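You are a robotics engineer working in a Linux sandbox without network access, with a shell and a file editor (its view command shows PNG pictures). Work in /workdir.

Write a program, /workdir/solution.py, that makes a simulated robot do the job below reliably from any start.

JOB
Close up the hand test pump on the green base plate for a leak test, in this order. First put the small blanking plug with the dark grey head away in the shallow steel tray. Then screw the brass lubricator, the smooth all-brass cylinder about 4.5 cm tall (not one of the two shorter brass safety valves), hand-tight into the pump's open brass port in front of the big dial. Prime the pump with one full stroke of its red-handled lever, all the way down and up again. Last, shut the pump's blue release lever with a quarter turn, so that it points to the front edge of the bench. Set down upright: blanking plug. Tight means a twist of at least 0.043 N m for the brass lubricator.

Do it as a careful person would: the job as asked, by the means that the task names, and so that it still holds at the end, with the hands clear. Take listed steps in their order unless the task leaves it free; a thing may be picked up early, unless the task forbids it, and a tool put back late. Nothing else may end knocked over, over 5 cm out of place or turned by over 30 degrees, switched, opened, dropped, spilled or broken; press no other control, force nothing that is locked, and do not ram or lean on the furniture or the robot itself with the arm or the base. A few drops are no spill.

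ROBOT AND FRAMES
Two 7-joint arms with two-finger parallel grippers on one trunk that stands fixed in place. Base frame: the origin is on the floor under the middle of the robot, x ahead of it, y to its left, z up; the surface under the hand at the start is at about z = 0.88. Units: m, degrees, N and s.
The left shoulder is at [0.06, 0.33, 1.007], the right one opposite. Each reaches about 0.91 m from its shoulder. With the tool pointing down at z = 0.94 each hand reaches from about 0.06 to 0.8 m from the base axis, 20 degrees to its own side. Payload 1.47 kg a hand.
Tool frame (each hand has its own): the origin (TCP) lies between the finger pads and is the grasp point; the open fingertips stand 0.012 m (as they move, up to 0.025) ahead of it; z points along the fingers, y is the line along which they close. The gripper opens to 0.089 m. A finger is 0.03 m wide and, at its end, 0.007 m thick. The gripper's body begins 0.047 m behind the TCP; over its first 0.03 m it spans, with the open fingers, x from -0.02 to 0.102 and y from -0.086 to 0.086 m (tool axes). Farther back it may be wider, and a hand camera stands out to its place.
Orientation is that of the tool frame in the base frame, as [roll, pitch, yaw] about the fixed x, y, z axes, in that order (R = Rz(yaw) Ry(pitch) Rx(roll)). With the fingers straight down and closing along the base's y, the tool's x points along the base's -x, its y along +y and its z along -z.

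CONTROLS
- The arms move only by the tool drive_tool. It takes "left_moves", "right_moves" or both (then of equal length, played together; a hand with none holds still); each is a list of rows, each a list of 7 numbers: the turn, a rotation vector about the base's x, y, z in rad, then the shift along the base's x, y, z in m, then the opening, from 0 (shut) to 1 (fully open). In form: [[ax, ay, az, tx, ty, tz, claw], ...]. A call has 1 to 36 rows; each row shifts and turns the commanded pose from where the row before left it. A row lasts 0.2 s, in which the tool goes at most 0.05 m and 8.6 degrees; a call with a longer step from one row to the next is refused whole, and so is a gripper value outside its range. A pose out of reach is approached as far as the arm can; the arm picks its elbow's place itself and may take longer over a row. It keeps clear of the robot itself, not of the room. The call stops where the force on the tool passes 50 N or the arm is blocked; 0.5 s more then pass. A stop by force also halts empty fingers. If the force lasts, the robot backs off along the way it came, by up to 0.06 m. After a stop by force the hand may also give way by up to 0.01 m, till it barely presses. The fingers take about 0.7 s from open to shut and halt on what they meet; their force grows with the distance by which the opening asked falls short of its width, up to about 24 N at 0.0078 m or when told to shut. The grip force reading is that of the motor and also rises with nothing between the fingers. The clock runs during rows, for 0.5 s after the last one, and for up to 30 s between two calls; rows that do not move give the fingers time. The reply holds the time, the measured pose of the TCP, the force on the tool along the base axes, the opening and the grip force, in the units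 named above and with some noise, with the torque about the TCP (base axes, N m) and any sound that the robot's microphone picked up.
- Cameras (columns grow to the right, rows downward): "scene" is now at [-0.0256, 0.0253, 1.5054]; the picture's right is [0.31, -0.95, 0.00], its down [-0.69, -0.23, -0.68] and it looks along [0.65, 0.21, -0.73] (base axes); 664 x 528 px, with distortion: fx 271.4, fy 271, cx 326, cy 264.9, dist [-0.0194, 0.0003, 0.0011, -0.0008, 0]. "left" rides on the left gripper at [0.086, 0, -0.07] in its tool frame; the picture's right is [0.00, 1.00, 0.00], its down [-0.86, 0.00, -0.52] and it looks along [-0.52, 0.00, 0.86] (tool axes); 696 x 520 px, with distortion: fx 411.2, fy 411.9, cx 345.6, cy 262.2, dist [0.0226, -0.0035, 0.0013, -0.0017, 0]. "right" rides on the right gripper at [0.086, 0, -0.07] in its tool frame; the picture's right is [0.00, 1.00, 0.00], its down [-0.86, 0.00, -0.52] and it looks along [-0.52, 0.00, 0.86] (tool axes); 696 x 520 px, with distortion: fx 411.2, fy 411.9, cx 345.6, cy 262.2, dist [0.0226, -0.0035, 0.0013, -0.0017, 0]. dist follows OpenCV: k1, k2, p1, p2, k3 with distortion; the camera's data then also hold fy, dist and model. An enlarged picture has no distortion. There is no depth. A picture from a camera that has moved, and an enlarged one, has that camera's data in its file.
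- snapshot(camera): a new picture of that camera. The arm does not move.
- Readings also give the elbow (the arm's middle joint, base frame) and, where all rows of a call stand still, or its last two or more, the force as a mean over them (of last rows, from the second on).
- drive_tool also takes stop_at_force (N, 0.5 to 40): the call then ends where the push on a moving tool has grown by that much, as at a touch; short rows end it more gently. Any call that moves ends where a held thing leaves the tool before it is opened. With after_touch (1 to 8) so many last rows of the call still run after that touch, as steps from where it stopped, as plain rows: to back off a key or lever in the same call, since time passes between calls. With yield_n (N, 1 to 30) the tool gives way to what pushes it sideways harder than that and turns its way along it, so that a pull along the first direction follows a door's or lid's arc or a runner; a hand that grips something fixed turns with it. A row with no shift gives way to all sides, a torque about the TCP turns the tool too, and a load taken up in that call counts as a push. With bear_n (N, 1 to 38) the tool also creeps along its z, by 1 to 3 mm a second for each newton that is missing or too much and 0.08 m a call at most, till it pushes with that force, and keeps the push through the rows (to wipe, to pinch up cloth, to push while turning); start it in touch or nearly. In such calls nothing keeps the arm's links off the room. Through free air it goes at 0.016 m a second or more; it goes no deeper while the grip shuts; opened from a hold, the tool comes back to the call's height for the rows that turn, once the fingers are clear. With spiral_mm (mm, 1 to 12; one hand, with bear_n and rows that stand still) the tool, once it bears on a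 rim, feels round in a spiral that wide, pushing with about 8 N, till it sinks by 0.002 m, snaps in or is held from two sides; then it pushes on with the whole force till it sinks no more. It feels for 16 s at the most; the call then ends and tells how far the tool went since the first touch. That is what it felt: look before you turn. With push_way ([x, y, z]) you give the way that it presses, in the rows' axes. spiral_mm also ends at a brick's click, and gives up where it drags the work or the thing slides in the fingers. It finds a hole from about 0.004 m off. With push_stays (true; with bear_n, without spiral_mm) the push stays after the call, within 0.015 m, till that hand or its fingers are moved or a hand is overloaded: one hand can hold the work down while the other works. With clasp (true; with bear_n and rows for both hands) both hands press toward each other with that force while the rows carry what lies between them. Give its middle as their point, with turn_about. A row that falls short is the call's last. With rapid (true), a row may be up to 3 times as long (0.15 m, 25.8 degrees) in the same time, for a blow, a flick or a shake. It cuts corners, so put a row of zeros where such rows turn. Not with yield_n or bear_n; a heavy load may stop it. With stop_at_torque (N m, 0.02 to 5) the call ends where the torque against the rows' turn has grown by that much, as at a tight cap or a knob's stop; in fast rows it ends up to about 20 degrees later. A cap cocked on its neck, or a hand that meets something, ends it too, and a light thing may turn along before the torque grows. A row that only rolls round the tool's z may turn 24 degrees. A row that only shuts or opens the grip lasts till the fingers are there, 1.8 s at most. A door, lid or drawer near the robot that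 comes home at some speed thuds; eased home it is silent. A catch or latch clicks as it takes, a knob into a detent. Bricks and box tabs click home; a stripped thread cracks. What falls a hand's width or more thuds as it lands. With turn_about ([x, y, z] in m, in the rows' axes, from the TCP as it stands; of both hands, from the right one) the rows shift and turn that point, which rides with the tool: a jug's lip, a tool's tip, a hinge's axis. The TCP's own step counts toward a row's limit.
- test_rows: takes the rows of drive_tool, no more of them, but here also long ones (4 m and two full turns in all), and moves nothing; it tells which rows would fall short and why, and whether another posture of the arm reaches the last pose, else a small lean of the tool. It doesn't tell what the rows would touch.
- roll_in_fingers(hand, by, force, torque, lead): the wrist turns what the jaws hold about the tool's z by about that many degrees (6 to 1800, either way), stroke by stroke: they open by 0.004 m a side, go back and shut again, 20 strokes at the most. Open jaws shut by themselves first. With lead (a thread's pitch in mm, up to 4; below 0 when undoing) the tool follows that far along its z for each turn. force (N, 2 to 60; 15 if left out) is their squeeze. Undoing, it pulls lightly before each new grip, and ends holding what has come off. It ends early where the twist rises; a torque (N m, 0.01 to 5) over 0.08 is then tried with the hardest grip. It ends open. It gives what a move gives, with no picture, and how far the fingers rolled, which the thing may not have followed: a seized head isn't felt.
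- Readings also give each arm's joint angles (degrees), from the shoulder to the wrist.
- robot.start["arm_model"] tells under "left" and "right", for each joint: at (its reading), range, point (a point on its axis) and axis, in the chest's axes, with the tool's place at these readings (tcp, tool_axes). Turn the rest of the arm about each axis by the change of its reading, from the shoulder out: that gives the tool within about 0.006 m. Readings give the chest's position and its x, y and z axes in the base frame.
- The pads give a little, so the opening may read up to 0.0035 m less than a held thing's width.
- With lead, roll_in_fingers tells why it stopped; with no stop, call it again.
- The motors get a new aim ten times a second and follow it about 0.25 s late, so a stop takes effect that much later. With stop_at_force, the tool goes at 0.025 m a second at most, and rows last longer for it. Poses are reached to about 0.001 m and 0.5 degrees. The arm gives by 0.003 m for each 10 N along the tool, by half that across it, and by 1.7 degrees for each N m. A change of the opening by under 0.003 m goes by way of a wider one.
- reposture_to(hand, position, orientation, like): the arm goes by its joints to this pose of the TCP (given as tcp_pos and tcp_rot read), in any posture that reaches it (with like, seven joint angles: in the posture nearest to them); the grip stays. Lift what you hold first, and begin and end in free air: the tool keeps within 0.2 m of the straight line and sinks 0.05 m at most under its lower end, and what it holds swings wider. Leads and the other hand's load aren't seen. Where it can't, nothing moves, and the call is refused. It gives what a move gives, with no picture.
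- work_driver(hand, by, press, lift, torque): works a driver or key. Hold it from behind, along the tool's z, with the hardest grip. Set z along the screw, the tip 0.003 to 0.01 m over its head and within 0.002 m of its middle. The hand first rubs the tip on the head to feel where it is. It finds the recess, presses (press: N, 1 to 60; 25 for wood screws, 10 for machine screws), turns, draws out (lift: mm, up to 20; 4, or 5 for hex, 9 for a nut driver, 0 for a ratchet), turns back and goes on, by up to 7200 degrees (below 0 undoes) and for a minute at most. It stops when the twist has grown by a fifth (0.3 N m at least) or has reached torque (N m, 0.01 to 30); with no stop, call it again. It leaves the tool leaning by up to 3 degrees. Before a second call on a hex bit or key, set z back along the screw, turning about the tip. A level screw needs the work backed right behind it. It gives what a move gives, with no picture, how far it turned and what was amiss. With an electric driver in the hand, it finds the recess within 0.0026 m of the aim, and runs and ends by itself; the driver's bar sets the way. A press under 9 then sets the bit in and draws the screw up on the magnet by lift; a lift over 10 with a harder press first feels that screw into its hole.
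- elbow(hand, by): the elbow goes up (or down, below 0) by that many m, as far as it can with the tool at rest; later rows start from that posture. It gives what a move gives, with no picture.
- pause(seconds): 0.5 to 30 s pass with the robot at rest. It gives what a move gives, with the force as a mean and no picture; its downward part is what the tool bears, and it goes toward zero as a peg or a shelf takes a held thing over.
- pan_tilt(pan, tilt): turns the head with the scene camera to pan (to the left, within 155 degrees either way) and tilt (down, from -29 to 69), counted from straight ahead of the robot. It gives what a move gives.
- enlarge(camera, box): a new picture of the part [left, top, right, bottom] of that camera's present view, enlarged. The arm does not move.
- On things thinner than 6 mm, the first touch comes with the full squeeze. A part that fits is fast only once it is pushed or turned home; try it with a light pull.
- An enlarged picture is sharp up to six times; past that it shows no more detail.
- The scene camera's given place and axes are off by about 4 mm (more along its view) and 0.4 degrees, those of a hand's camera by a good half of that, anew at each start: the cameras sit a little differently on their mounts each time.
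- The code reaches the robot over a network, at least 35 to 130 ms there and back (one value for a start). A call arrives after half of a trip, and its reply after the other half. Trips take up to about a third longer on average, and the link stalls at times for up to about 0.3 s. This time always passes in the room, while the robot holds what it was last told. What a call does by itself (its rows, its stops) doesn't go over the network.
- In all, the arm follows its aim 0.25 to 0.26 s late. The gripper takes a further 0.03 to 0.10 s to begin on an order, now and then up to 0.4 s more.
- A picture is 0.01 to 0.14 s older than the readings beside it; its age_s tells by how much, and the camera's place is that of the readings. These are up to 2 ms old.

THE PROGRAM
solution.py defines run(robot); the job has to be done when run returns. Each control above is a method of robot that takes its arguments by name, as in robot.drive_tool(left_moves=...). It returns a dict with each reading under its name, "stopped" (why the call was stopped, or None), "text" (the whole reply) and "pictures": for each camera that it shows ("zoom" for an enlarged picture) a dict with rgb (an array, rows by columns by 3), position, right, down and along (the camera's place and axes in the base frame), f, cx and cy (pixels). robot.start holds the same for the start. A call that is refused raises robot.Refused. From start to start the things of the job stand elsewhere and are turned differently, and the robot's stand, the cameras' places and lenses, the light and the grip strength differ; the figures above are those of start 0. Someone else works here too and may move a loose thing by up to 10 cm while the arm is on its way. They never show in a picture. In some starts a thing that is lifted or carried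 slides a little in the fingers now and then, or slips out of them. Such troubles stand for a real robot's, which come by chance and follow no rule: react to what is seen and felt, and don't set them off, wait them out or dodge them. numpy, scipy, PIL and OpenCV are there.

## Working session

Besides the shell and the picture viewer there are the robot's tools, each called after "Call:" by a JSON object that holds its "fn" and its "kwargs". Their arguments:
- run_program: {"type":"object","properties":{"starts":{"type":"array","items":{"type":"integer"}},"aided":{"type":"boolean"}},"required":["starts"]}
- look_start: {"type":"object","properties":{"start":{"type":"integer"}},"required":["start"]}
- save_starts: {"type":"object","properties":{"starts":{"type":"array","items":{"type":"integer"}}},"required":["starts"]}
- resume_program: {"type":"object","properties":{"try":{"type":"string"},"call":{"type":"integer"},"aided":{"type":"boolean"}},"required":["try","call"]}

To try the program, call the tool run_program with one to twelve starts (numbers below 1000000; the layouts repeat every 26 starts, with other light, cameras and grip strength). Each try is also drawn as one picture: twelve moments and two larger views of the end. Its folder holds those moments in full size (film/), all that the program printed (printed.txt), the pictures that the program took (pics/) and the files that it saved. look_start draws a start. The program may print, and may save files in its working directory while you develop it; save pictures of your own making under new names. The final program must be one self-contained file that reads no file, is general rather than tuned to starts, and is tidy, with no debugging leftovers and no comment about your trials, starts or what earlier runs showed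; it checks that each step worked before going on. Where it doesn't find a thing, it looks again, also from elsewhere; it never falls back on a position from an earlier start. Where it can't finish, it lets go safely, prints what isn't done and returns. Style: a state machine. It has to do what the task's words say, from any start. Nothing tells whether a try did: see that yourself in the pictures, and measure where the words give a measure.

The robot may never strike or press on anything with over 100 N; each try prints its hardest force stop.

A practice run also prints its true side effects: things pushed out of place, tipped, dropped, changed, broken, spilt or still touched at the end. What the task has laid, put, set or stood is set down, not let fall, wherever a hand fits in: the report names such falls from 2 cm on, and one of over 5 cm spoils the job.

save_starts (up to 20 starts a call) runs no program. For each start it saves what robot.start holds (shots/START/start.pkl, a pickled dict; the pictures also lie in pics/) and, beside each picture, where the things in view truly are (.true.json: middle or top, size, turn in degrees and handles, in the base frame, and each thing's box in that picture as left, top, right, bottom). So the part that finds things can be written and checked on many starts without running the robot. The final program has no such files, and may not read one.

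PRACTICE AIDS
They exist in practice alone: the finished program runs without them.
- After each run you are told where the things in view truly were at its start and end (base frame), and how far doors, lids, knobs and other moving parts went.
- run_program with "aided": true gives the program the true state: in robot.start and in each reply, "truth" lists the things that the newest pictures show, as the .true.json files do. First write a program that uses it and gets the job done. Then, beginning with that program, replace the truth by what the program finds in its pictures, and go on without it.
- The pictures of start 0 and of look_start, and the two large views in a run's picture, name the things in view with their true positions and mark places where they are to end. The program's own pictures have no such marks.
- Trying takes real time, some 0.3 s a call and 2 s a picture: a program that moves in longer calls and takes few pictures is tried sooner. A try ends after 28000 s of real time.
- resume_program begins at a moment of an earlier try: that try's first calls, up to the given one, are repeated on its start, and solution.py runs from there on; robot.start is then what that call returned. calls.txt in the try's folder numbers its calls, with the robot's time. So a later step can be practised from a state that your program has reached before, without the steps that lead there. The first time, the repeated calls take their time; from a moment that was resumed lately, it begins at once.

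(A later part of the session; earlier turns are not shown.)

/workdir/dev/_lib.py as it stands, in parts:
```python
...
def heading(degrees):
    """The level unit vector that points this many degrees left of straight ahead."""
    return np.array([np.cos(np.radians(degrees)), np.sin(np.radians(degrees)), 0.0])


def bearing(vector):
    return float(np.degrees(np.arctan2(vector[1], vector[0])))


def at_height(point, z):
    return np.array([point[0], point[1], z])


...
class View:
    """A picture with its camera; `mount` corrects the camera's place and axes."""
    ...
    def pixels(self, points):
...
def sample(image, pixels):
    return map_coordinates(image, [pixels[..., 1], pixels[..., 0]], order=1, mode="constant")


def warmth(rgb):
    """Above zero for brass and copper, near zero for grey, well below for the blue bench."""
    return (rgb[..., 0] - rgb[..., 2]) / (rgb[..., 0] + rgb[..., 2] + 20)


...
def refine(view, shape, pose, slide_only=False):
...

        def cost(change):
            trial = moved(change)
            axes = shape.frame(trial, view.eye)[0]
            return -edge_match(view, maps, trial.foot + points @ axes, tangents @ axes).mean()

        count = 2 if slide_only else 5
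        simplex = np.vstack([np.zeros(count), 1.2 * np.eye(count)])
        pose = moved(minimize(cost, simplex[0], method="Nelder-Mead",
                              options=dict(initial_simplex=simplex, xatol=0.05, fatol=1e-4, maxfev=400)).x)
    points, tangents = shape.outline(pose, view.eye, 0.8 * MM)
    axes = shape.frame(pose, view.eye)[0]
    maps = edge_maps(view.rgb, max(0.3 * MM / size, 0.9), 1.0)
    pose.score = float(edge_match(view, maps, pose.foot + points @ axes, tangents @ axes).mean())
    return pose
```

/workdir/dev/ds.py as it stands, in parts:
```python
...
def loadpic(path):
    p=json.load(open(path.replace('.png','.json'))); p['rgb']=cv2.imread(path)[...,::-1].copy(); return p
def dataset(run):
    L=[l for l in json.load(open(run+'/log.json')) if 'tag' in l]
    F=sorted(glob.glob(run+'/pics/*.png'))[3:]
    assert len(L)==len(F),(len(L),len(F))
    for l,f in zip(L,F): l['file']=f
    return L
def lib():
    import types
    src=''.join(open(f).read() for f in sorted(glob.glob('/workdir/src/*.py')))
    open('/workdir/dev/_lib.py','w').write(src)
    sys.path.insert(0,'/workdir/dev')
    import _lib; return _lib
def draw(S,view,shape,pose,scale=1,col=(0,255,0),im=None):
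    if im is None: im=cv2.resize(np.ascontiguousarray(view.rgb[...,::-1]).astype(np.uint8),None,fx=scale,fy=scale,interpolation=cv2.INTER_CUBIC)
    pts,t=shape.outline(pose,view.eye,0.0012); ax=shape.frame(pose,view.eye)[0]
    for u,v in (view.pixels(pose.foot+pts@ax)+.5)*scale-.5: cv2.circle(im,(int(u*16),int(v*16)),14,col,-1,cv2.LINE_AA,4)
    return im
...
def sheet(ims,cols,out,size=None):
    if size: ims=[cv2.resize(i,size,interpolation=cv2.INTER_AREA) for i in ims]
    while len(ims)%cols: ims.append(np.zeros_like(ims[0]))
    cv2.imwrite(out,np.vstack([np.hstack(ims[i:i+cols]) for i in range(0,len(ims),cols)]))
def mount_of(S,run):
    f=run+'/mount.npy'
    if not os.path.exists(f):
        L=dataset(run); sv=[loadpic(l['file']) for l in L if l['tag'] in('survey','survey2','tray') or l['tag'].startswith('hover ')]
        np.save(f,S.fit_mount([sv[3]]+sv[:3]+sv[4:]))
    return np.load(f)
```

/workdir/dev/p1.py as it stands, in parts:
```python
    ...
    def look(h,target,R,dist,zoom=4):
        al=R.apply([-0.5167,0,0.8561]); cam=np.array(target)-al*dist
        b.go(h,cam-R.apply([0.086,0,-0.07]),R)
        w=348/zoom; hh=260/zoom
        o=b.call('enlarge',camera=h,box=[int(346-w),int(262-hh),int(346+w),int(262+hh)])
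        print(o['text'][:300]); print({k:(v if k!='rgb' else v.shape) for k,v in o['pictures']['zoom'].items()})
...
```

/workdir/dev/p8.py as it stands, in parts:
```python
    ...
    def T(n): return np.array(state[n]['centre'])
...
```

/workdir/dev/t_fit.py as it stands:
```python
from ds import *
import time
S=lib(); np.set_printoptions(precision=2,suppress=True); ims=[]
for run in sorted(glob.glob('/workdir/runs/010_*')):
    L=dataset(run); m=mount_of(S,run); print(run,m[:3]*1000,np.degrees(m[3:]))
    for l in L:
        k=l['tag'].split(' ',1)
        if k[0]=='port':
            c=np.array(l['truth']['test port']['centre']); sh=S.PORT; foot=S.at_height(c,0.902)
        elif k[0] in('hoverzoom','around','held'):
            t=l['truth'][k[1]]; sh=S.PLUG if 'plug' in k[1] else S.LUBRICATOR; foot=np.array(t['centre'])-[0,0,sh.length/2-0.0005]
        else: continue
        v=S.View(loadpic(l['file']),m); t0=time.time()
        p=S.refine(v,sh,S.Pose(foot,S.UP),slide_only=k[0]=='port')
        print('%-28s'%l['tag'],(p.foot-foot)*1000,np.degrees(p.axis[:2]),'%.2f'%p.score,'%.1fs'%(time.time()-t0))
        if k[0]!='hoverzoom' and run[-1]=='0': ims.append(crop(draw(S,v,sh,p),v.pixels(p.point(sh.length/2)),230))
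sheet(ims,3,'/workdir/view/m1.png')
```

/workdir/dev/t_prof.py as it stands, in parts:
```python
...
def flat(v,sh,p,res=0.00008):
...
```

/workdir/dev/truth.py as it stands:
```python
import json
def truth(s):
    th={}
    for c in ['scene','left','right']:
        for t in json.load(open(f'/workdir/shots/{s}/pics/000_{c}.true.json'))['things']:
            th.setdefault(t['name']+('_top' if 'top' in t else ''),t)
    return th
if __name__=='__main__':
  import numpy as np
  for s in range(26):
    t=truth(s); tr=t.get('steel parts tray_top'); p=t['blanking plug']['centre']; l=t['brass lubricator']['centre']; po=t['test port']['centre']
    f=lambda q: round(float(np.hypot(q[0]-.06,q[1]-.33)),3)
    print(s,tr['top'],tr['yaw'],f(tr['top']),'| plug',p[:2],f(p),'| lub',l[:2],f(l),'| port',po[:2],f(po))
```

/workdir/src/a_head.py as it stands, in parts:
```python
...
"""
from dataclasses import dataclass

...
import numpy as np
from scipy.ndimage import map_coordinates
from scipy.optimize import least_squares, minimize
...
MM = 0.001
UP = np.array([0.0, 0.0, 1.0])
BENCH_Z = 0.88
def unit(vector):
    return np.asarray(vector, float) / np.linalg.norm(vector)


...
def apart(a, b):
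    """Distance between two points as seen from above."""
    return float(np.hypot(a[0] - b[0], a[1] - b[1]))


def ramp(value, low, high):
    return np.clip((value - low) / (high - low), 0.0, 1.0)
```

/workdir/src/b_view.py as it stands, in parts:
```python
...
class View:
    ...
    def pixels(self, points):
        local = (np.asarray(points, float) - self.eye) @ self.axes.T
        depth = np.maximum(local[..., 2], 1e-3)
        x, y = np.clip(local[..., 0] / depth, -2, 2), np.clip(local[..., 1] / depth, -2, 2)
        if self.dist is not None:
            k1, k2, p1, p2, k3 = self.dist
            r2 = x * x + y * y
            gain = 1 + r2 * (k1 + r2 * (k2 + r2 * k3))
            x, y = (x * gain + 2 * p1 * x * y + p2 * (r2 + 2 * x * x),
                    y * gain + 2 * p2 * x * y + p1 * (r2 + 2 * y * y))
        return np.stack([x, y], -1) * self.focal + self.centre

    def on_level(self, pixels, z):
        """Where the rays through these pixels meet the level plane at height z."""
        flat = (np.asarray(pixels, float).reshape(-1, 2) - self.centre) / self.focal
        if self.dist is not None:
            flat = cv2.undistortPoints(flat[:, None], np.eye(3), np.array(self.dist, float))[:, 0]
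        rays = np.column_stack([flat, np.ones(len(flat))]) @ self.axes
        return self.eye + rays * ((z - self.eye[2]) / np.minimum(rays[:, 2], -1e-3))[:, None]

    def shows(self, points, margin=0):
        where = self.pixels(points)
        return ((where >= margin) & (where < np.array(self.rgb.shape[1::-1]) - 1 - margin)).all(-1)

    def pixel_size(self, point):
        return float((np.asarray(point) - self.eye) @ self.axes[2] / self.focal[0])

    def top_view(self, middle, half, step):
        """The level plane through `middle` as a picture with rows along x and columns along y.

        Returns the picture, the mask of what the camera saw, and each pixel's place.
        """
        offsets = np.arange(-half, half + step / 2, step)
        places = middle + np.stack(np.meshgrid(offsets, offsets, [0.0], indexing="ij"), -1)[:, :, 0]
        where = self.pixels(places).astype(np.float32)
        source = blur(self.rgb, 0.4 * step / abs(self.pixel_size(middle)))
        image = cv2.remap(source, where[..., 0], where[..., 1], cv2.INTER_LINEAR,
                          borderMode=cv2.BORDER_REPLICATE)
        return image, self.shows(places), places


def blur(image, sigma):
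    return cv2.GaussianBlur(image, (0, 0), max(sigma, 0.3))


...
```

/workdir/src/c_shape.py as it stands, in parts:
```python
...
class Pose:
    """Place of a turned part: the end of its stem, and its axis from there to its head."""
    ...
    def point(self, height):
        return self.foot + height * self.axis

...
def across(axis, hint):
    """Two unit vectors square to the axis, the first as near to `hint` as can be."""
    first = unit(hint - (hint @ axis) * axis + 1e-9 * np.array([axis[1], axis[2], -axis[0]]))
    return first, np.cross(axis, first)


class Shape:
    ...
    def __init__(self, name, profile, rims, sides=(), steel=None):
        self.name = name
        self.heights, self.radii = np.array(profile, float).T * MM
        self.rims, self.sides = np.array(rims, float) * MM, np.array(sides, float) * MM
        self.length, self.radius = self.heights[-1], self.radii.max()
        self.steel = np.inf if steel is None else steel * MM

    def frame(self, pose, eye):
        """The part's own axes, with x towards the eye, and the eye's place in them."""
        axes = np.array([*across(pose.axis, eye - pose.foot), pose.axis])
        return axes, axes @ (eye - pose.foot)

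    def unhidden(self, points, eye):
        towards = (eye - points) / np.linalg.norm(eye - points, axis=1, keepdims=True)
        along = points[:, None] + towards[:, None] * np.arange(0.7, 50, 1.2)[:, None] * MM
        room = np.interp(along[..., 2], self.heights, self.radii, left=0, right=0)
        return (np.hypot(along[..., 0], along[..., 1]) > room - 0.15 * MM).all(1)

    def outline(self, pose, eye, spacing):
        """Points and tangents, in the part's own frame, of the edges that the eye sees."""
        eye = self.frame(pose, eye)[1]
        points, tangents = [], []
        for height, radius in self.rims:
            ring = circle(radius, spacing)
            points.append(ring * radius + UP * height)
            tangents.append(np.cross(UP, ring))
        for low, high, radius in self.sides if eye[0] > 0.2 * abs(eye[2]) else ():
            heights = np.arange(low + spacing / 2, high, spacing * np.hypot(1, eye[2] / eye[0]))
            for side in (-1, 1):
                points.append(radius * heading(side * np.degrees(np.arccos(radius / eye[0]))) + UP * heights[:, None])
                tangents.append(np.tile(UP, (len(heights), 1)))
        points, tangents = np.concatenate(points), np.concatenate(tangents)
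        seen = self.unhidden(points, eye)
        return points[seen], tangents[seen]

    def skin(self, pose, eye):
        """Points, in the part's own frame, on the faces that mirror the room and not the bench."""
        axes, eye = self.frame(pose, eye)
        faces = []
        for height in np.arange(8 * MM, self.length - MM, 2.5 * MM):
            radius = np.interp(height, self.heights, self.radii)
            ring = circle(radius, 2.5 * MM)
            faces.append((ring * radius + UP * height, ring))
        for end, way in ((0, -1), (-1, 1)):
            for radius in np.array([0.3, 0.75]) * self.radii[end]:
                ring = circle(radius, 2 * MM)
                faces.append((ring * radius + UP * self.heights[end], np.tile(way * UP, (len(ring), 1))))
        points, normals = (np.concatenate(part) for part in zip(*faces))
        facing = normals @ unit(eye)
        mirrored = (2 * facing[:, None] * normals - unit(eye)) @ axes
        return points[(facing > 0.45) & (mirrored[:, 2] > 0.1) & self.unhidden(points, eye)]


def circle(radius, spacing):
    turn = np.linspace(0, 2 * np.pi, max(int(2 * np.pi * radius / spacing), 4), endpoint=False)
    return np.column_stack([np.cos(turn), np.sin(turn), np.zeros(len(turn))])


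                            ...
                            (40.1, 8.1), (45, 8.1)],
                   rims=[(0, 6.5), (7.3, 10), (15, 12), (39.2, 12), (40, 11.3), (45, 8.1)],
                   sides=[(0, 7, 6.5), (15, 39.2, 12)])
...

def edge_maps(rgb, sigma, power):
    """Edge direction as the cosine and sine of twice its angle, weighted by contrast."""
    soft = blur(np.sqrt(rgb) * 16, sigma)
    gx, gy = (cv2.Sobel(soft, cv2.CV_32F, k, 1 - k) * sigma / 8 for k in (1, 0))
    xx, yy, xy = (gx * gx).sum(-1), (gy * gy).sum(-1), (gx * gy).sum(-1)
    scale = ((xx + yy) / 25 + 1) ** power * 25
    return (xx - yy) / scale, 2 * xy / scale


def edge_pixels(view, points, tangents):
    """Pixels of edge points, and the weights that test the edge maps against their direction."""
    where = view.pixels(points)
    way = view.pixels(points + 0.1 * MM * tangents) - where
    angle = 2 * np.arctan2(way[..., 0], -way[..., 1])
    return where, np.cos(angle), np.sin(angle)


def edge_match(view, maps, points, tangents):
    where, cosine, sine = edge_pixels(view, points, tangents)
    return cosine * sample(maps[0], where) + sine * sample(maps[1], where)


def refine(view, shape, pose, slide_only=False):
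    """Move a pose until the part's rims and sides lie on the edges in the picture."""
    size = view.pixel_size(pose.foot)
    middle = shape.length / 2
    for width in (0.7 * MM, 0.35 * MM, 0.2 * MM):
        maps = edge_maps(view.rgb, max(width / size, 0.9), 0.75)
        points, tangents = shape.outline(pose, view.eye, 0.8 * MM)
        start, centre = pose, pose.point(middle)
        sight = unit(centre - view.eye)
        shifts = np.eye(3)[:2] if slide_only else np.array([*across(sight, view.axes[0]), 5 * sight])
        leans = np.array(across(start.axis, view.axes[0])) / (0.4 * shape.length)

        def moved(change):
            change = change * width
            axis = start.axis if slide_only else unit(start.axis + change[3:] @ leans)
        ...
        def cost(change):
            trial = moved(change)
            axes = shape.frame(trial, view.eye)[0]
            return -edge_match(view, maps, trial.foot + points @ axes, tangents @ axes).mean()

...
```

View /workdir/view/m1.png

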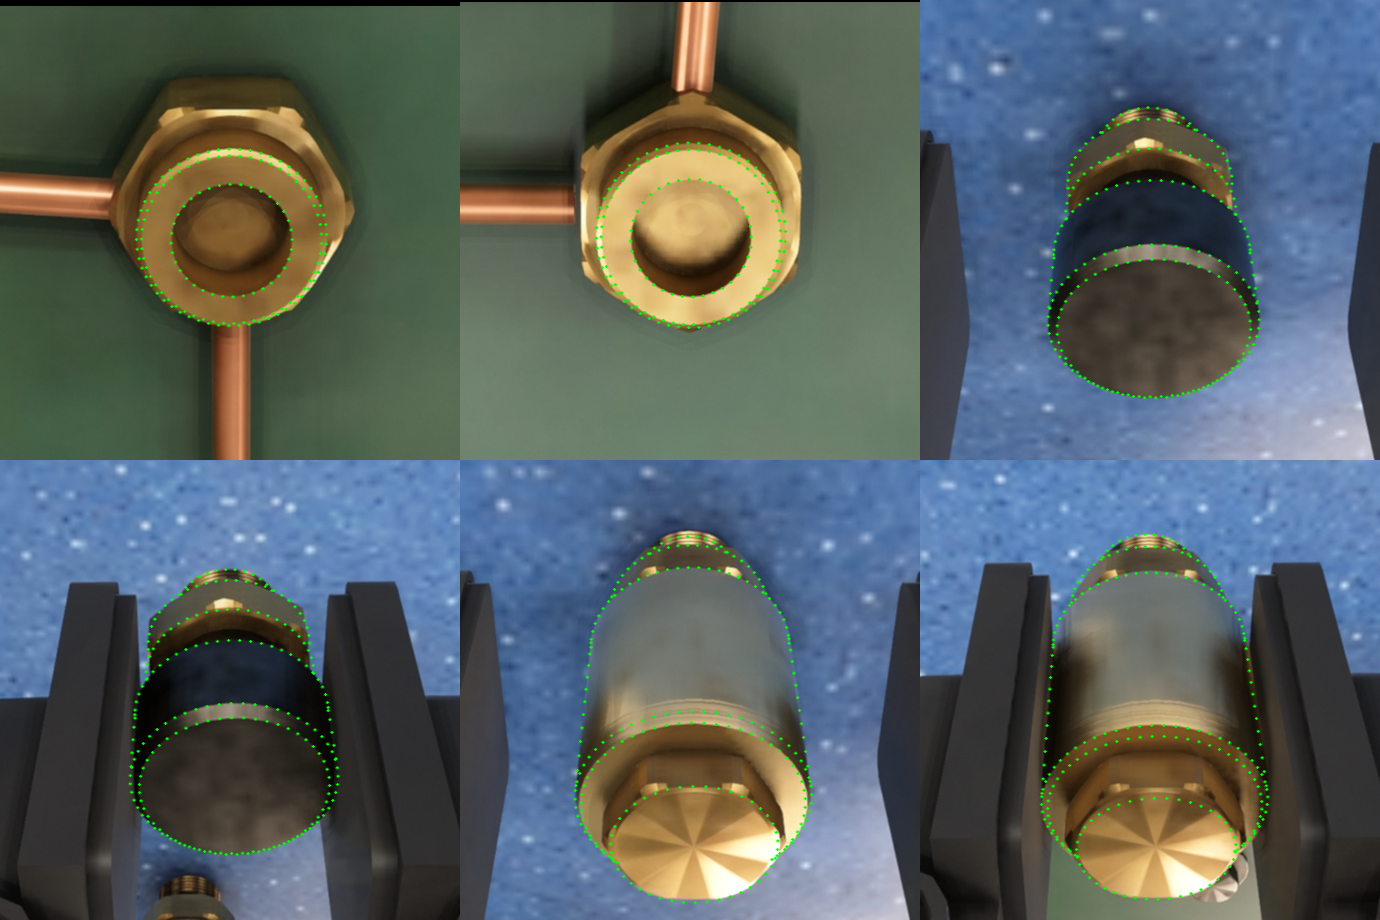

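```bash
cd /workdir; sed -i 's/rims=\[(0, 6.5), (7.3, 10), (15, 12), (39.2, 12), (40, 11.3), (45, 8.1)\]/rims=[(0, 6.5), (7.3, 10), (15, 12), (39.9, 11.45), (44.8, 8.4)]/' src/c_shape.py; cd dev; python3 t_fit.py | grep lubr
cat > t_col.py <<'E'
from ds import *
S=lib(); np.set_printoptions(precision=2,suppress=True,linewidth=200)
for run in sorted(glob.glob('/workdir/runs/01[01]_*')):
    L=dataset(run); m=mount_of(S,run)
    for l in L:
        k=l['tag'].split(' ',1)
        if k[0] in('hoverzoom','fallen'):
            t=l['truth'][k[1]]; sh=S.PLUG if 'plug' in k[1] else S.LUBRICATOR; c=np.array(t['centre'])
            if t['tilt']==0: ps=[S.Pose(S.at_height(c,0.88),S.UP)]
            elif t['tilt']==180: ps=[S.Pose(S.at_height(c,0.88+sh.length),-S.UP)]
            else: ps=[S.Pose(c-sh.length/2*S.heading(t['yaw']+a),S.heading(t['yaw']+a)) for a in (90,-90)]
        else: continue
        v=S.View(loadpic(l['file']),m)
        p=max((S.refine(v,sh,p) for p in ps),key=lambda p:p.score)
        pts=sh.skin(p,v.eye); ax=sh.frame(p,v.eye)[0]; uv=v.pixels(p.foot+pts@ax); col=np.stack([S.sample(v.rgb[...,i],uv) for i in range(3)],-1)
        for nm,mk in (('brass',pts[:,2]<sh.steel),('steel',pts[:,2]>=sh.steel)):
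            if mk.sum(): 
                c=col[mk]; print(run[-2:],'%-26s'%l['tag'],t['tilt'],'%.2f'%p.score,nm,mk.sum(),'warm',np.percentile(S.warmth(c),[10,50,90]),'G',np.percentile((c[:,1]-c[:,2])/(c[:,0]-c[:,2]+1e-3),[10,50,90]),'R',np.percentile(c[:,0],[10,50,90]).round())
E
python3 t_col.py
```

```text
hoverzoom brass lubricator   [ 0.24 -0.22 -0.6 ] [-0.34 -0.21] 0.79 0.5s
around brass lubricator      [ 0.29 -0.7  -0.6 ] [0.07 0.07] 0.73 0.6s
held brass lubricator        [ 0.28 -0.52 -1.9 ] [ 0.27 -0.35] 0.67 0.7s
hoverzoom brass lubricator   [ 2.4  -0.79 -1.03] [-2.74  0.91] 0.64 0.8s
around brass lubricator      [ 0.34 -0.07 -0.19] [ 0.01 -0.11] 0.70 0.6s
held brass lubricator        [ 0.88 -0.31 -0.81] [0.1  0.86] 0.67 0.7s
hoverzoom brass lubricator   [-0.04  0.78 -0.38] [-0.41 -0.05] 0.75 0.6s
around brass lubricator      [-0.18  1.   -0.36] [ 0.06 -0.26] 0.66 0.7s
held brass lubricator        [  8.07  10.81 -29.15] [ 14.25 -10.33] 0.03 0.8s
t0 hoverzoom blanking plug    0 0.81 steel 32 warm [0.11 0.12 0.13] G [0.54 0.58 0.64] R [49. 60. 72.]
t0 fallen blanking plug       180 0.78 brass 21 warm [0.38 0.4  0.41] G [0.58 0.6  0.62] R [137. 145. 151.]
t0 hoverzoom brass lubricator 0 0.79 brass 26 warm [0.38 0.4  0.42] G [0.58 0.59 0.61] R [129. 143. 154.]
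t0 fallen brass lubricator    101 0.70 brass 101 warm [0.19 0.27 0.41] G [0.56 0.64 0.72] R [105. 184. 234.]
t3 hoverzoom blanking plug    0 0.86 steel 32 warm [0.07 0.08 0.09] G [0.62 0.67 0.7 ] R [104. 113. 130.]
t3 fallen blanking plug       0 0.86 steel 32 warm [0.07 0.08 0.09] G [0.62 0.66 0.7 ] R [ 99. 108. 124.]
t3 hoverzoom brass lubricator 0 0.64 brass 26 warm [0.26 0.31 0.37] G [0.62 0.65 0.67] R [145. 194. 218.]
t3 fallen brass lubricator    90 0.65 brass 93 warm [0.15 0.25 0.38] G [0.61 0.67 0.72] R [ 92. 151. 241.]
t6 hoverzoom blanking plug    0 0.80 steel 32 warm [0.09 0.1  0.1 ] G [0.63 0.69 0.73] R [58. 64. 75.]
t6 fallen blanking plug       90 0.69 brass 12 warm [0.28 0.36 0.4 ] G [0.59 0.62 0.69] R [120. 151. 246.]
t6 fallen blanking plug       90 0.69 steel 38 warm [0.09 0.1  0.25] G [0.58 0.65 0.74] R [ 46.  78. 206.]
t6 hoverzoom brass lubricator 0 0.75 brass 26 warm [0.34 0.37 0.39] G [0.62 0.63 0.65] R [135. 155. 186.]
t6 fallen brass lubricator    90 0.81 brass 98 warm [0.04 0.2  0.32] G [0.62 0.74 0.88] R [149. 211. 254.]
```

```bash
cd /workdir; python3 - <<'E'
s=open('src/b_view.py').read()
s=s.replace('''    def top_view(self''','''    def shrunk(self, factor):
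        """The same view with `factor` times fewer pixels each way."""
        small = copy(self)
        if factor > 1:
            small.rgb = cv2.resize(self.rgb, None, fx=1 / factor, fy=1 / factor, interpolation=cv2.INTER_AREA)
            small.focal, small.centre = self.focal / factor, (self.centre + 0.5) / factor - 0.5
        return small

    def top_view(self''')
open('src/b_view.py','w').write(s)
s=open('src/a_head.py').read()
s=s.replace('from dataclasses','from copy import copy\nfrom dataclasses').replace('import map_coordinates','import map_coordinates, maximum_filter')
open('src/a_head.py','w').write(s)
s=open('src/c_shape.py').read()
s=s.replace('''        self.steel = np.inf if steel is None else steel * MM
''','''        self.steel = np.inf if steel is None else steel * MM
        self.sketches = {}
''')
s=s.replace('''    def outline(self, pose, eye, spacing):
        """Points and tangents, in the part's own frame, of the edges that the eye sees."""
        eye = self.frame(pose, eye)[1]
''','''    def outline(self, eye, spacing):
        """Points and tangents of the edges that the eye sees, all in the part's own frame."""
''')
a=s.index('    def skin('); b=s.index('def circle(')
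s=s[:a]+'''    def skin(self, eye):
        """Points of the faces that are turned to the eye, all in the part's own frame."""
        faces = []
        for height in np.arange(8 * MM, self.length - MM, 2.5 * MM):
            radius = np.interp(height, self.heights, self.radii)
            ring = circle(radius, 3 * MM)
            faces.append((ring * radius + UP * height, ring))
        for end, way in ((0, -1), (-1, 1)):
            for radius in np.array([0.3, 0.75]) * self.radii[end]:
                ring = circle(radius, 2 * MM)
                faces.append((ring * radius + UP * self.heights[end], np.tile(way * UP, (len(ring), 1))))
        points, normals = (np.concatenate(part) for part in zip(*faces))
        keep = (normals @ unit(eye) > 0.4) & self.unhidden(points, eye)
        return points[keep], normals[keep]

    def sketch(self, pose, eye):
        """Outline points and tangents, and the upward skin points with True where they are steel."""
        axes, eye = self.frame(pose, eye)
        key = tuple(np.round(eye / 0.01))
        if key not in self.sketches:
            self.sketches[key] = (*self.outline(eye, 1.5 * MM), *self.skin(eye))
        points, tangents, skin, normals = self.sketches[key]
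        skin = skin[normals @ axes[:, 2] > 0.6]
        return pose.foot + points @ axes, tangents @ axes, pose.foot + skin @ axes, skin[:, 2] > self.steel

    def lowest(self, pose):
        """Height of the part's lowest point."""
        return float((pose.foot[2] + self.heights * pose.axis[2] - self.radii * np.hypot(*pose.axis[:2])).min())


'''+s[b:]
s=s.replace('shape.outline(pose, view.eye, 0.8 * MM)','shape.outline(shape.frame(pose, view.eye)[1], 0.8 * MM)')
a=s.index('    points, tangents = shape.outline(shape.frame(pose, view.eye)[1], 0.8 * MM)\n    axes')
s=s[:a]+'''    points, tangents, skin, steel = shape.sketch(pose, view.eye)
    edges = edge_match(view, edge_maps(view.rgb, max(0.3 * MM / size, 0.9), 1.0), points, tangents).mean()
    colours = np.where(steel, *(sample(likeness, view.pixels(skin)) for likeness in material_maps(view.rgb)))
    pose.score = float(likelihood(edges, colours.mean()))
    return pose


def material_maps(rgb):
    """How much each pixel looks like the plug's grey steel, and like brass."""
    rgb = blur(rgb, 0.6)
    warm, green = warmth(rgb), (rgb[..., 1] - rgb[..., 0]) / (rgb[..., 0] + 20)
    steel = ramp(warm, -0.08, 0.0) * ramp(-warm, -0.26, -0.17) * ramp(-green, -0.15, -0.05)
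    brass = ramp(warm, 0.04, 0.18) * ramp(green, -0.42, -0.32) * ramp(-green, -0.12, -0.03)
    return steel, brass


def likelihood(edges, colours):
    return edges * (0.25 + 0.75 * colours)


def spot(view, shape, wanted):
    """Rough poses, best first, where the part may stand, stand on its head or lie.

    `wanted` tells for an array of places which of them are worth a look.
    """
    ground = view.on_level(np.array(view.rgb.shape[1::-1]) / 2, BENCH_Z)[0]
    view = view.shrunk(0.7 * MM / view.pixel_size(ground))
    size = view.pixel_size(ground)
    seeds = []
    for cue in (warmth(view.rgb), -0.4 * np.log(view.rgb.mean(-1) + 20)):
        blobs = blur(cue, 5 * MM / size) - blur(cue, 16 * MM / size)
        rows, cols = np.nonzero((blobs == maximum_filter(blobs, int(14 * MM / size))) & (blobs > 0.025))
        order = np.argsort(-blobs[rows, cols])
        places = view.on_level(np.column_stack([cols, rows])[order], BENCH_Z + 0.018) if len(rows) else []
        for place in places[wanted(places)][:40] if len(rows) else ():
            if all(apart(place, seed) > 8 * MM for seed in seeds):
                seeds.append(place)
    reach = int(16 * MM / size)
    pad = reach + 2
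    steps = np.arange(-reach, reach + 1, max(1, round(1.4 * MM / size)))
    shifts = np.stack(np.meshgrid(steps, steps), -1).reshape(-1, 2)
    maps = [np.pad(m, 2 * pad).ravel() for m in (*edge_maps(view.rgb, 1.1, 1.0), *material_maps(view.rgb))]
    limit = np.array(view.rgb.shape[1::-1]) + pad

    def cells(pixels):
        both = np.clip(np.round(pixels).astype(int), -pad, limit)[None] + shifts[:, None] + 2 * pad
        return both[..., 1] * (view.rgb.shape[1] + 4 * pad) + both[..., 0]

    found = []
    for seed in seeds:
        for axis in [UP, -UP] + [heading(angle) for angle in range(0, 360, 12)]:
            middle = view.on_level(view.pixels(seed), BENCH_Z + (shape.length / 2 if axis[2] else shape.radius))[0]
            points, tangents, skin, steel = shape.sketch(Pose(middle - axis * shape.length / 2, axis), view.eye)
            where, cosine, sine = edge_pixels(view, points, tangents)
            rim, face = cells(where), cells(view.pixels(skin))
            edges = (maps[0][rim] @ cosine + maps[1][rim] @ sine) / len(where)
            colours = np.where(steel, maps[2][face], maps[3][face]).sum(1) / max(len(skin), 1)
            scores = likelihood(edges, colours)
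            middle = view.on_level(view.pixels(middle) + shifts[scores.argmax()], middle[2])[0]
            found.append(Pose(middle - axis * shape.length / 2, axis, float(scores.max())))
    distinct = []
    for pose in sorted(found, key=lambda p: -p.score)[:150]:
        if all(apart(pose.foot, other.foot) > 0.012 or pose.axis @ other.axis < 0.7 for other in distinct):
            distinct.append(pose)
    return distinct


'''
open('src/c_shape.py','w').write(s)
s=open('dev/ds.py').read()
s=s.replace("shape.outline(pose,view.eye,0.0012)","shape.outline(shape.frame(pose,view.eye)[1],0.0012)")
open('dev/ds.py','w').write(s)
E
cat > dev/t_spot.py <<'E'
from ds import *
from truth import truth
import time
S=lib(); np.set_printoptions(precision=3,suppress=True,linewidth=200)
wanted=lambda P:(P[:,0]>0.1)&(np.hypot(P[:,0]-0.06,P[:,1]-0.33)<0.78)
def test(tag,v,T):
    out=tag
    for nm,sh in (('blanking plug',S.PLUG),('brass lubricator',S.LUBRICATOR)):
        c=np.array(T[nm]['centre'])
        if not v.shows(c,15): out+=' | %-44s'%'-'; continue
        t0=time.time(); r=S.spot(v,sh,wanted); mid=lambda p:p.point(sh.length/2)
        good=[p for p in r if S.apart(mid(p),c)<0.02]; bad=[p for p in r if S.apart(mid(p),c)>=0.02]
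        out+=' | %-44s'%('%s %s bad %s %.1fs'%('%.2f'%good[0].score if good else 'none','t%3d/%d'%(good[0].tilt,T[nm]['tilt']) if good else '','%.2f %s'%(bad[0].score,mid(bad[0])[:2].round(2)) if bad else '',time.time()-t0))
    print(out)
if sys.argv[1]=='shots':
  for s in range(0,26):
    test('%2d'%s,S.View(loadpic(f'/workdir/shots/{s}/pics/000_left.png')),truth(s))
else:
  for run in sorted(glob.glob('/workdir/runs/01[01]_*')):
    for l in dataset(run):
        if l['tag'].split()[0] in('scenezoom','survey2','fallen','hoverzoom'): test(run[-2:]+' %-12s'%l['tag'][:12],S.View(loadpic(l['file'])),l['truth'])
E
cd dev; python3 t_spot.py shots; python3 t_spot.py runs
```

```text
Still running in the background as job /tmp/bash_jobs.1000/cc62796bcd4b (pid 2333).
```

```bash
cat /tmp/bash_jobs.1000/cc62796bcd4b/stdout /tmp/bash_jobs.1000/cc62796bcd4b/stderr; ps aux | grep t_spot | head
```

```text
agent     2458  0.0  0.0   4320  2616 ?        S    16:57   0:00 grep t_spot
```

```bash
kill -- -$(cat /tmp/bash_jobs.1000/cc62796bcd4b/pid); cd /workdir/dev; cat > t_prof2.py <<'E'
from ds import *
S=lib()
import cProfile,pstats
wanted=lambda P:(P[:,0]>0.1)&(np.hypot(P[:,0]-0.06,P[:,1]-0.33)<0.78)
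v=S.View(loadpic('/workdir/shots/0/pics/000_left.png'))
cProfile.run('r=S.spot(v,S.LUBRICATOR,wanted)','/tmp/p'); pstats.Stats('/tmp/p').sort_stats('cumtime').print_stats(12); print(r[:3])
E
timeout 120 python3 t_prof2.py | cut -c1-150 | tail -22
```

```text
         2719504 function calls in 34.041 seconds

   Ordered by: cumulative time
   List reduced from 178 to 12 due to restriction <12>

   ncalls  tottime  percall  cumtime  percall filename:lineno(function)
        1    0.000    0.000   34.041   34.041 {built-in method builtins.exec}
        1    0.004    0.004   34.041   34.041 <string>:1(<module>)
        1    4.376    4.376   34.037   34.037 /workdir/dev/_lib.py:350(spot)
     4608   12.491    0.003   12.980    0.003 /workdir/dev/_lib.py:374(cells)
     2304    0.460    0.000   11.901    0.005 /workdir/dev/_lib.py:250(sketch)
     1348    0.768    0.001    6.207    0.005 /workdir/dev/_lib.py:235(skin)
     2696    3.515    0.001    4.616    0.002 /workdir/dev/_lib.py:213(unhidden)
     1348    0.617    0.000    4.412    0.003 /workdir/dev/_lib.py:219(outline)
    11520    1.666    0.000    3.003    0.000 /workdir/dev/_lib.py:63(pixels)
    32352    0.627    0.000    2.704    0.000 /workdir/dev/_lib.py:265(circle)
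     2304    0.168    0.000    1.320    0.001 /workdir/dev/_lib.py:291(edge_pixels)


[Pose(foot=array([0.44042199, 0.09950674, 0.925     ]), axis=array([-0., -0., -1.]), score=0.7060419579701237), Pose(foot=array([0.43804225, 0.1008189
```

```bash
cd /workdir; python3 - <<'E'
s=open('src/c_shape.py').read()
s=s.replace('''        key = tuple(np.round(eye / 0.01))
        if key not in self.sketches:
''','''        key = round(np.degrees(np.arctan2(eye[0], eye[2])) / 3), round(2 * np.log(np.hypot(eye[0], eye[2])))
        if key not in self.sketches:
''')
s=s.replace('''    first = unit(hint - (hint @ axis) * axis + 1e-9 * np.array([axis[1], axis[2], -axis[0]]))
    return first, np.cross(axis, first)
''','''    x, y, z = axis
    first = unit(hint - (hint @ axis) * axis + 1e-9 * np.array([y, z, -x]))
    return first, np.array([[0, -z, y], [z, 0, -x], [-y, x, 0]]) @ first
''')
a=s.index('def edge_maps'); b=s.index('def refine')
s=s[:a]+'''def edge_map(rgb, sigma, power):
    """Edges as complex numbers: twice their direction, and a size that levels off with contrast."""
    soft = blur(np.sqrt(rgb) * 16, sigma)
    slope = (cv2.Sobel(soft, cv2.CV_32F, 1, 0) + 1j * cv2.Sobel(soft, cv2.CV_32F, 0, 1)) * (sigma / 40)
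    return ((slope ** 2).sum(-1) / ((np.abs(slope) ** 2).sum(-1) + 1) ** power).astype(np.complex64)


def edge_pixels(view, points, tangents):
    """Pixels of edge points, and the factors that turn an edge along them into plus one."""
    where, ahead = view.pixels([points, points + 0.1 * MM * tangents])
    way = (ahead - where) @ [1, -1j]
    return where, -way ** 2 / (np.abs(way) ** 2 + 1e-12)


def edge_match(view, edges, points, tangents):
    where, factors = edge_pixels(view, points, tangents)
    return (factors * sample(edges, where)).real


'''+s[b:]
s=s.replace('maps = edge_maps(view.rgb, max(width','edges = edge_map(view.rgb, max(width').replace('-edge_match(view, maps,','-edge_match(view, edges,').replace('edge_match(view, edge_maps(','edge_match(view, edge_map(')
a=s.index('def spot(')
s=s[:a]+'''def blobs(view, size, wanted):
    """Places of small patches that are warmer or darker than what is round them."""
    found = []
    for cue in (warmth(view.rgb), -0.4 * np.log(view.rgb.mean(-1) + 20)):
        standout = blur(cue, 6 * MM / size) - blur(cue, 18 * MM / size)
        rows, cols = np.nonzero((standout == maximum_filter(standout, int(18 * MM / size))) & (standout > 0.025))
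        if len(rows):
            pixels = np.column_stack([cols, rows])[np.argsort(-standout[rows, cols])]
            places = view.on_level(pixels, BENCH_Z + 0.018)
            found += [place for place in places[wanted(places)][:35]
                      if all(apart(place, other) > 8 * MM for other in found)]
    return found


def spot(view, shape, wanted):
    """Rough poses, best first, where the part may stand, stand on its head or lie.

    `wanted` tells for an array of places which of them are worth a look.
    """
    ground = view.on_level(np.array(view.rgb.shape[1::-1]) / 2, BENCH_Z)[0]
    view = view.shrunk(0.8 * MM / view.pixel_size(ground))
    size = view.pixel_size(ground)
    edges, steel_like, brass_like = edge_map(view.rgb, 1.1, 1.0), *material_maps(view.rgb)
    width = view.rgb.shape[1]

    def best_near(place, axis, reach, stride):
        middle = view.on_level(view.pixels(place), BENCH_Z + (shape.length / 2 if axis[2] else shape.radius))[0]
        points, tangents, skin, steel = shape.sketch(Pose(middle - axis * shape.length / 2, axis), view.eye)
        where, factors = edge_pixels(view, points, tangents)
        steps = np.arange(-reach, reach + 1, stride)
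        shifts = (steps + width * steps[:, None]).reshape(-1, 1)
        rim, face = ((np.round(pixels) @ [1, width]).astype(int) + shifts for pixels in (where, view.pixels(skin)))
        colours = np.where(steel, steel_like.take(face, mode="clip"), brass_like.take(face, mode="clip"))
        scores = likelihood((edges.take(rim, mode="clip") @ factors.astype(np.complex64)).real / len(where),
                            colours.sum(1) / max(len(skin), 1))
        row, col = divmod(scores.argmax(), len(steps))
        middle = view.on_level(view.pixels(middle) + steps[[col, row]], middle[2])[0]
        return Pose(middle - axis * shape.length / 2, axis, float(scores.max()))

    def distinct(poses):
        kept = []
        for pose in sorted(poses, key=lambda p: -p.score)[:80]:
            if all(apart(pose.foot, other.foot) > 0.012 or pose.axis @ other.axis < 0.8 for other in kept):
                kept.append(pose)
        return kept

    rough = distinct(best_near(place, axis, int(15 * MM / size), 2) for place in blobs(view, size, wanted)
                     for axis in [UP, -UP] + [heading(angle) for angle in range(0, 360, 24)])
    return distinct(best_near(pose.point(shape.length / 2), axis, 3, 1) for pose in rough[:16]
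                    for axis in ([pose.axis] if pose.axis[2] else
                                 [heading(bearing(pose.axis) + turn) for turn in (-12, -6, 0, 6, 12)]))


'''
open('src/c_shape.py','w').write(s)
s=open('src/b_view.py').read()
s=s.replace('''        depth = np.maximum(local[..., 2], 1e-3)
        x, y = np.clip(local[..., 0] / depth, -2, 2), np.clip(local[..., 1] / depth, -2, 2)
        if self.dist is not None:
            k1''','''        flat = local[..., :2] / np.maximum(local[..., 2:], 1e-3)
        if self.dist is not None:
            x, y = np.moveaxis(flat.clip(-2, 2), -1, 0)
            k1''').replace('''            x, y = (x * gain + 2 * p1 * x * y + p2 * (r2 + 2 * x * x),
                    y * gain + 2 * p2 * x * y + p1 * (r2 + 2 * y * y))
        return np.stack([x, y], -1) * self.focal + self.centre''','''            flat = np.stack([x * gain + 2 * p1 * x * y + p2 * (r2 + 2 * x * x),
                             y * gain + 2 * p2 * x * y + p1 * (r2 + 2 * y * y)], -1)
        return flat * self.focal + self.centre''')
open('src/b_view.py','w').write(s)
E
cd dev; timeout 120 python3 t_prof2.py | cut -c1-150 | tail -18 | head -12; timeout 400 python3 -u t_spot.py runs
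```

```text
   List reduced from 159 to 12 due to restriction <12>

   ncalls  tottime  percall  cumtime  percall filename:lineno(function)
        1    0.000    0.000    3.116    3.116 {built-in method builtins.exec}
        1    0.000    0.000    3.116    3.116 <string>:1(<module>)
        1    0.000    0.000    3.115    3.115 /workdir/dev/_lib.py:362(spot)
        2    0.002    0.001    2.914    1.457 /workdir/dev/_lib.py:387(distinct)
   5434/2    0.016    0.000    2.896    1.448 {built-in method builtins.sorted}
     1103    0.238    0.000    2.862    0.003 /workdir/dev/_lib.py:373(best_near)
     1072    0.015    0.000    2.832    0.003 /workdir/dev/_lib.py:394(<genexpr>)
     4412    0.490    0.000    0.902    0.000 /workdir/dev/_lib.py:63(pixels)
     1103    0.133    0.000    0.808    0.001 /workdir/dev/_lib.py:251(sketch)
t0 scenezoom    | 0.76 t  0/0 bad 0.44 [0.63 0.42] 2.0s        | 0.61 t  0/0 bad 0.45 [0.57 0.07] 2.0s       
t0 hoverzoom bl | 0.83 t  0/0 bad 0.14 [0.38 0.17] 0.4s        | -                                           
t0 fallen blank | 0.74 t180/180 bad 0.15 [0.43 0.17] 0.3s      | -                                           
t0 hoverzoom br | -                                            | 0.72 t  0/0 bad 0.06 [0.49 0.04] 0.6s       
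t0 fallen brass | -                                            | 0.52 t180/101 bad 0.20 [0.54 0.07] 0.5s     
t0 survey2      | 0.65 t180/180 bad 0.47 [0.52 0.51] 3.0s      | 0.48 t 90/101 bad 0.64 [0.37 0.12] 2.5s     
t3 scenezoom    | -                                            | 0.69 t  0/0 bad 0.46 [0.53 0.02] 2.1s       
t3 hoverzoom bl | 0.78 t  0/0 bad 0.15 [0.13 0.43] 0.3s        | -                                           
t3 fallen blank | 0.79 t  0/0 bad 0.14 [0.13 0.43] 0.2s        | -                                           
t3 hoverzoom br | -                                            | 0.68 t  0/0 bad 0.06 [0.4  0.18] 0.3s       
t3 fallen brass | -                                            | 0.44 t 90/90 bad 0.27 [0.33 0.04] 0.4s      
t3 survey2      | 0.65 t  0/0 bad 0.55 [0.6  0.63] 2.5s        | 0.43 t 90/90 bad 0.38 [0.63 0.4 ] 2.6s      
t6 scenezoom    | 0.69 t  0/0 bad 0.49 [0.55 0.02] 1.6s        | 0.61 t  0/0 bad 0.44 [0.53 0.01] 1.8s       
t6 hoverzoom bl | 0.78 t  0/0 bad 0.23 [0.36 0.1 ] 0.2s        | -                                           
t6 fallen blank | 0.55 t 90/90 bad 0.26 [0.35 0.01] 0.3s       | -                                           
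t6 hoverzoom br | -                                            | 0.67 t  0/0 bad 0.06 [0.41 0.16] 0.2s       
t6 fallen brass | -                                            | 0.47 t 90/90 bad  0.3s                      
t6 survey2      | -                                            | 0.58 t 90/90 bad 0.33 [0.57 0.55] 2.4s      
```

```bash
cd /workdir; cat > src/d_flat.py <<'E'
# --------------------------------------------------------------------------- tray and pump

@dataclass
class Frame:
    """A place on the bench and the turn of the thing that is there."""
    origin: np.ndarray
    yaw: float
    score: float = 0.0

    def place(self, ahead, left, z):
        return at_height(self.origin + ahead * heading(self.yaw) + left * heading(self.yaw + 90), z)

    def local(self, points):
        offset = np.asarray(points) - self.origin
        return np.stack([offset @ heading(self.yaw), offset @ heading(self.yaw + 90)], -1)


def grey_like(rgb):
    warm, tint = warmth(rgb), (rgb[..., 1] - (rgb[..., 0] + rgb[..., 2]) / 2) / (rgb[..., 1] + 20)
    return ramp(-np.abs(warm), -0.16, -0.07) * ramp(-np.abs(tint), -0.14, -0.07) * ramp(rgb[..., 1], 35, 55)


def green_like(rgb):
    return ramp((rgb[..., 1] - rgb[..., [0, 2]].max(-1)) / (rgb[..., 1] + 20), 0.01, 0.07)


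def red_like(rgb):
    return ramp((rgb[..., 0] - rgb[..., 1:].max(-1)) / (rgb[..., 0] + 20), 0.3, 0.45) * ramp(
        rgb[..., 2] / (rgb[..., 1] + 5), 0.65, 0.8)


def blue_like(rgb):
    return ramp((rgb[..., 2] - rgb[..., 1]) / (rgb[..., 2] + 20), 0.3, 0.38)


def find_rectangle(view, around, half, size, likeness):
    """The best level rectangle of this size and colour within `half` of a place, at its height."""
    step = size[0] / 55
    image, seen, places = view.top_view(around, half + size[0] / 2, step)
    edges, colour = edge_map(image, 1.0, 1.0) * seen, (likeness(image) * seen).astype(np.float32)
    along = np.linspace(-0.44, 0.44, 30)
    border = np.concatenate([np.column_stack([along, 0 * along + side])[:, ::order]
                             for order in (1, -1) for side in (-0.5, 0.5)]) * size / step
    inner = np.stack(np.meshgrid(along[::3], along[::3]), -1).reshape(-1, 2) * size / step
    squareness = np.repeat([1, -1], 2 * len(along))

    def turned(points, yaw):
        return (points @ [1, 1j] * np.exp(1j * np.radians(yaw)))[:, None].view(float)[:, ::-1]

    def score(col, row, yaw, read):
        rim = read(edges, turned(border, yaw) + np.stack([col, row], -1)[..., None, :])
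        face = read(colour, turned(inner, yaw) + np.stack([col, row], -1)[..., None, :])
        return (rim * squareness * np.exp(2j * np.radians(yaw))).real.mean(-1) * face.mean(-1)

    def nearest(layer, pixels):
        cols, rows = np.moveaxis(np.round(pixels).astype(int).clip(0, len(layer) - 1), -1, 0)
        return layer[rows, cols]

    filled = cv2.blur(colour, (int(size.min() / step),) * 2)[::2, ::2]
    rows, cols = 2 * np.array(np.nonzero(filled >= min(0.5, 0.8 * filled.max())))
    scores = np.array([score(cols, rows, yaw, nearest) for yaw in range(0, 180, 5)])
    turn, cell = np.unravel_index(scores.argmax(), scores.shape)
    first = np.array([cols[cell], rows[cell], 5.0 * turn])
    best = minimize(lambda x: -score(*x, sample), first, method="Nelder-Mead",
                    options=dict(initial_simplex=np.vstack([first, first + np.eye(3) * [1, 1, 2]]), xatol=0.05))
    col, row, yaw = best.x
    return Frame(places[0, 0] + step * np.array([row, col, 0]), yaw, -best.fun)


TRAY_SIZE, TRAY_RIM_Z, TRAY_FLOOR_Z = np.array([0.147, 0.097]), BENCH_Z + 0.022, BENCH_Z + 0.003
PLATE_SIZE, PLATE_Z = np.array([0.30, 0.23]), BENCH_Z + 0.008


def find_tray(view, around, half):
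    return find_rectangle(view, at_height(around, TRAY_RIM_Z), half, TRAY_SIZE, grey_like)


def find_plate(view, around, half):
    plate = find_rectangle(view, at_height(around, PLATE_Z), half, PLATE_SIZE, green_like)
    return Frame(plate.origin, plate.yaw % 180 - 90, plate.score)


E
cat > dev/t_rect.py <<'E'
from ds import *
from truth import truth
import time
S=lib(); np.set_printoptions(precision=0,suppress=True,linewidth=200)
def test(tag,v,T,plate=True):
    out=tag; t=T['steel parts tray']; c=np.array(t['centre'])
    if v.shows(c,5):
        t0=time.time(); f=S.find_tray(v,np.array([0.5,0.25,0]),0.36)
        out+=' tray %-12s yaw %5.1f s %.2f %.1fs'%((f.origin-c)[:2]*1000,(f.yaw-t['yaw']+90)%180-90,f.score,time.time()-t0)
    if plate:
        t0=time.time(); f=S.find_plate(v,np.array([0.6,0.,0]),0.35); c=np.array(T['test port']['centre'])
        out+=' | port %s yaw %.1f s %.2f %.1fs'%((f.place(-0.05,0.085,0)-c)[:2]*1000,f.yaw,f.score,time.time()-t0)
    print(out)
if sys.argv[1]=='shots':
  for s in range(0,26):
    test('%2d'%s,S.View(loadpic(f'/workdir/shots/{s}/pics/000_{sys.argv[2]}.png')),truth(s),sys.argv[2]=='scene')
else:
  for run in sorted(glob.glob('/workdir/runs/01[01]_*')):
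    for l in dataset(run):
        if l['tag'].split()[0] in('scenezoom','scene','tray'): test(run[-2:]+' %-10s'%l['tag'][:12],S.View(loadpic(l['file'])),l['truth'],l['tag']!='tray')
E
cd dev; timeout 200 python3 -u t_rect.py runs; timeout 300 python3 -u t_rect.py shots left
```

```text
t0 scene      tray [-12.   3.]  yaw  -1.1 s 0.91 5.8s | port [-12.   3.] yaw 0.4 s 0.30 0.1s
t0 scenezoom  tray [-12.   2.]  yaw  -1.0 s 0.93 4.6s | port [-19.   3.] yaw 0.6 s 0.35 0.1s
t0 tray       tray [-3. -1.]    yaw   0.0 s 0.88 1.4s
 0 tray [-8. -2.]    yaw  -0.5 s 0.91 3.0sTraceback (most recent call last):
  File "/workdir/dev/t_rect.py", line 20, in <module>
    if l['tag'].split()[0] in('scenezoom','scene','tray'): test(run[-2:]+' %-10s'%l['tag'][:12],S.View(loadpic(l['file'])),l['truth'],l['tag']!='tray')
                                                           ~~~~^^^^^^^^^^^^^^^^^^^^^^^^^^^^^^^^^^^^^^^^^^^^^^^^^^^^^^^^^^^^^^^^^^^^^^^^^^^^^^^^^^^^^^^^
  File "/workdir/dev/t_rect.py", line 6, in test
    out=tag; t=T['steel parts tray']; c=np.array(t['centre'])
               ~^^^^^^^^^^^^^^^^^^^^
KeyError: 'steel parts tray'
Traceback (most recent call last):
  File "/workdir/dev/t_rect.py", line 16, in <module>
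    test('%2d'%s,S.View(loadpic(f'/workdir/shots/{s}/pics/000_{sys.argv[2]}.png')),truth(s),sys.argv[2]=='scene')
    ~~~~^^^^^^^^^^^^^^^^^^^^^^^^^^^^^^^^^^^^^^^^^^^^^^^^^^^^^^^^^^^^^^^^^^^^^^^^^^^^^^^^^^^^^^^^^^^^^^^^^^^^^^^^^
  File "/workdir/dev/t_rect.py", line 6, in test
    out=tag; t=T['steel parts tray']; c=np.array(t['centre'])
               ~^^^^^^^^^^^^^^^^^^^^
KeyError: 'steel parts tray'
```

```bash
cd /workdir/dev; cat > t_v.py <<'E'
from ds import *
S=lib(); ims=[]
for run in sorted(glob.glob('/workdir/runs/010_*'))[:2]:
    l=[l for l in dataset(run) if l['tag']=='scene'][0]; v=S.View(loadpic(l['file'])); c=np.array(l['truth']['test port']['centre'])
    im,seen,pl=v.top_view(S.at_height(c+[0.05,0,0],0.888),0.25,0.001)
    g=S.green_like(im); e=np.abs(S.edge_map(im,3,1.0))
    im=np.ascontiguousarray(im[...,::-1]).astype(np.uint8)
    cv2.rectangle(im,(250-235,250-115),(250+65,250+115),(0,255,255))
    ims+= [im,cv2.cvtColor((g*255).astype(np.uint8),8),cv2.cvtColor((e*255).astype(np.uint8),8)]
sheet(ims,3,'/workdir/view/m1.png',(400,400))
E
python3 t_v.py
```

```text
(no output)
```

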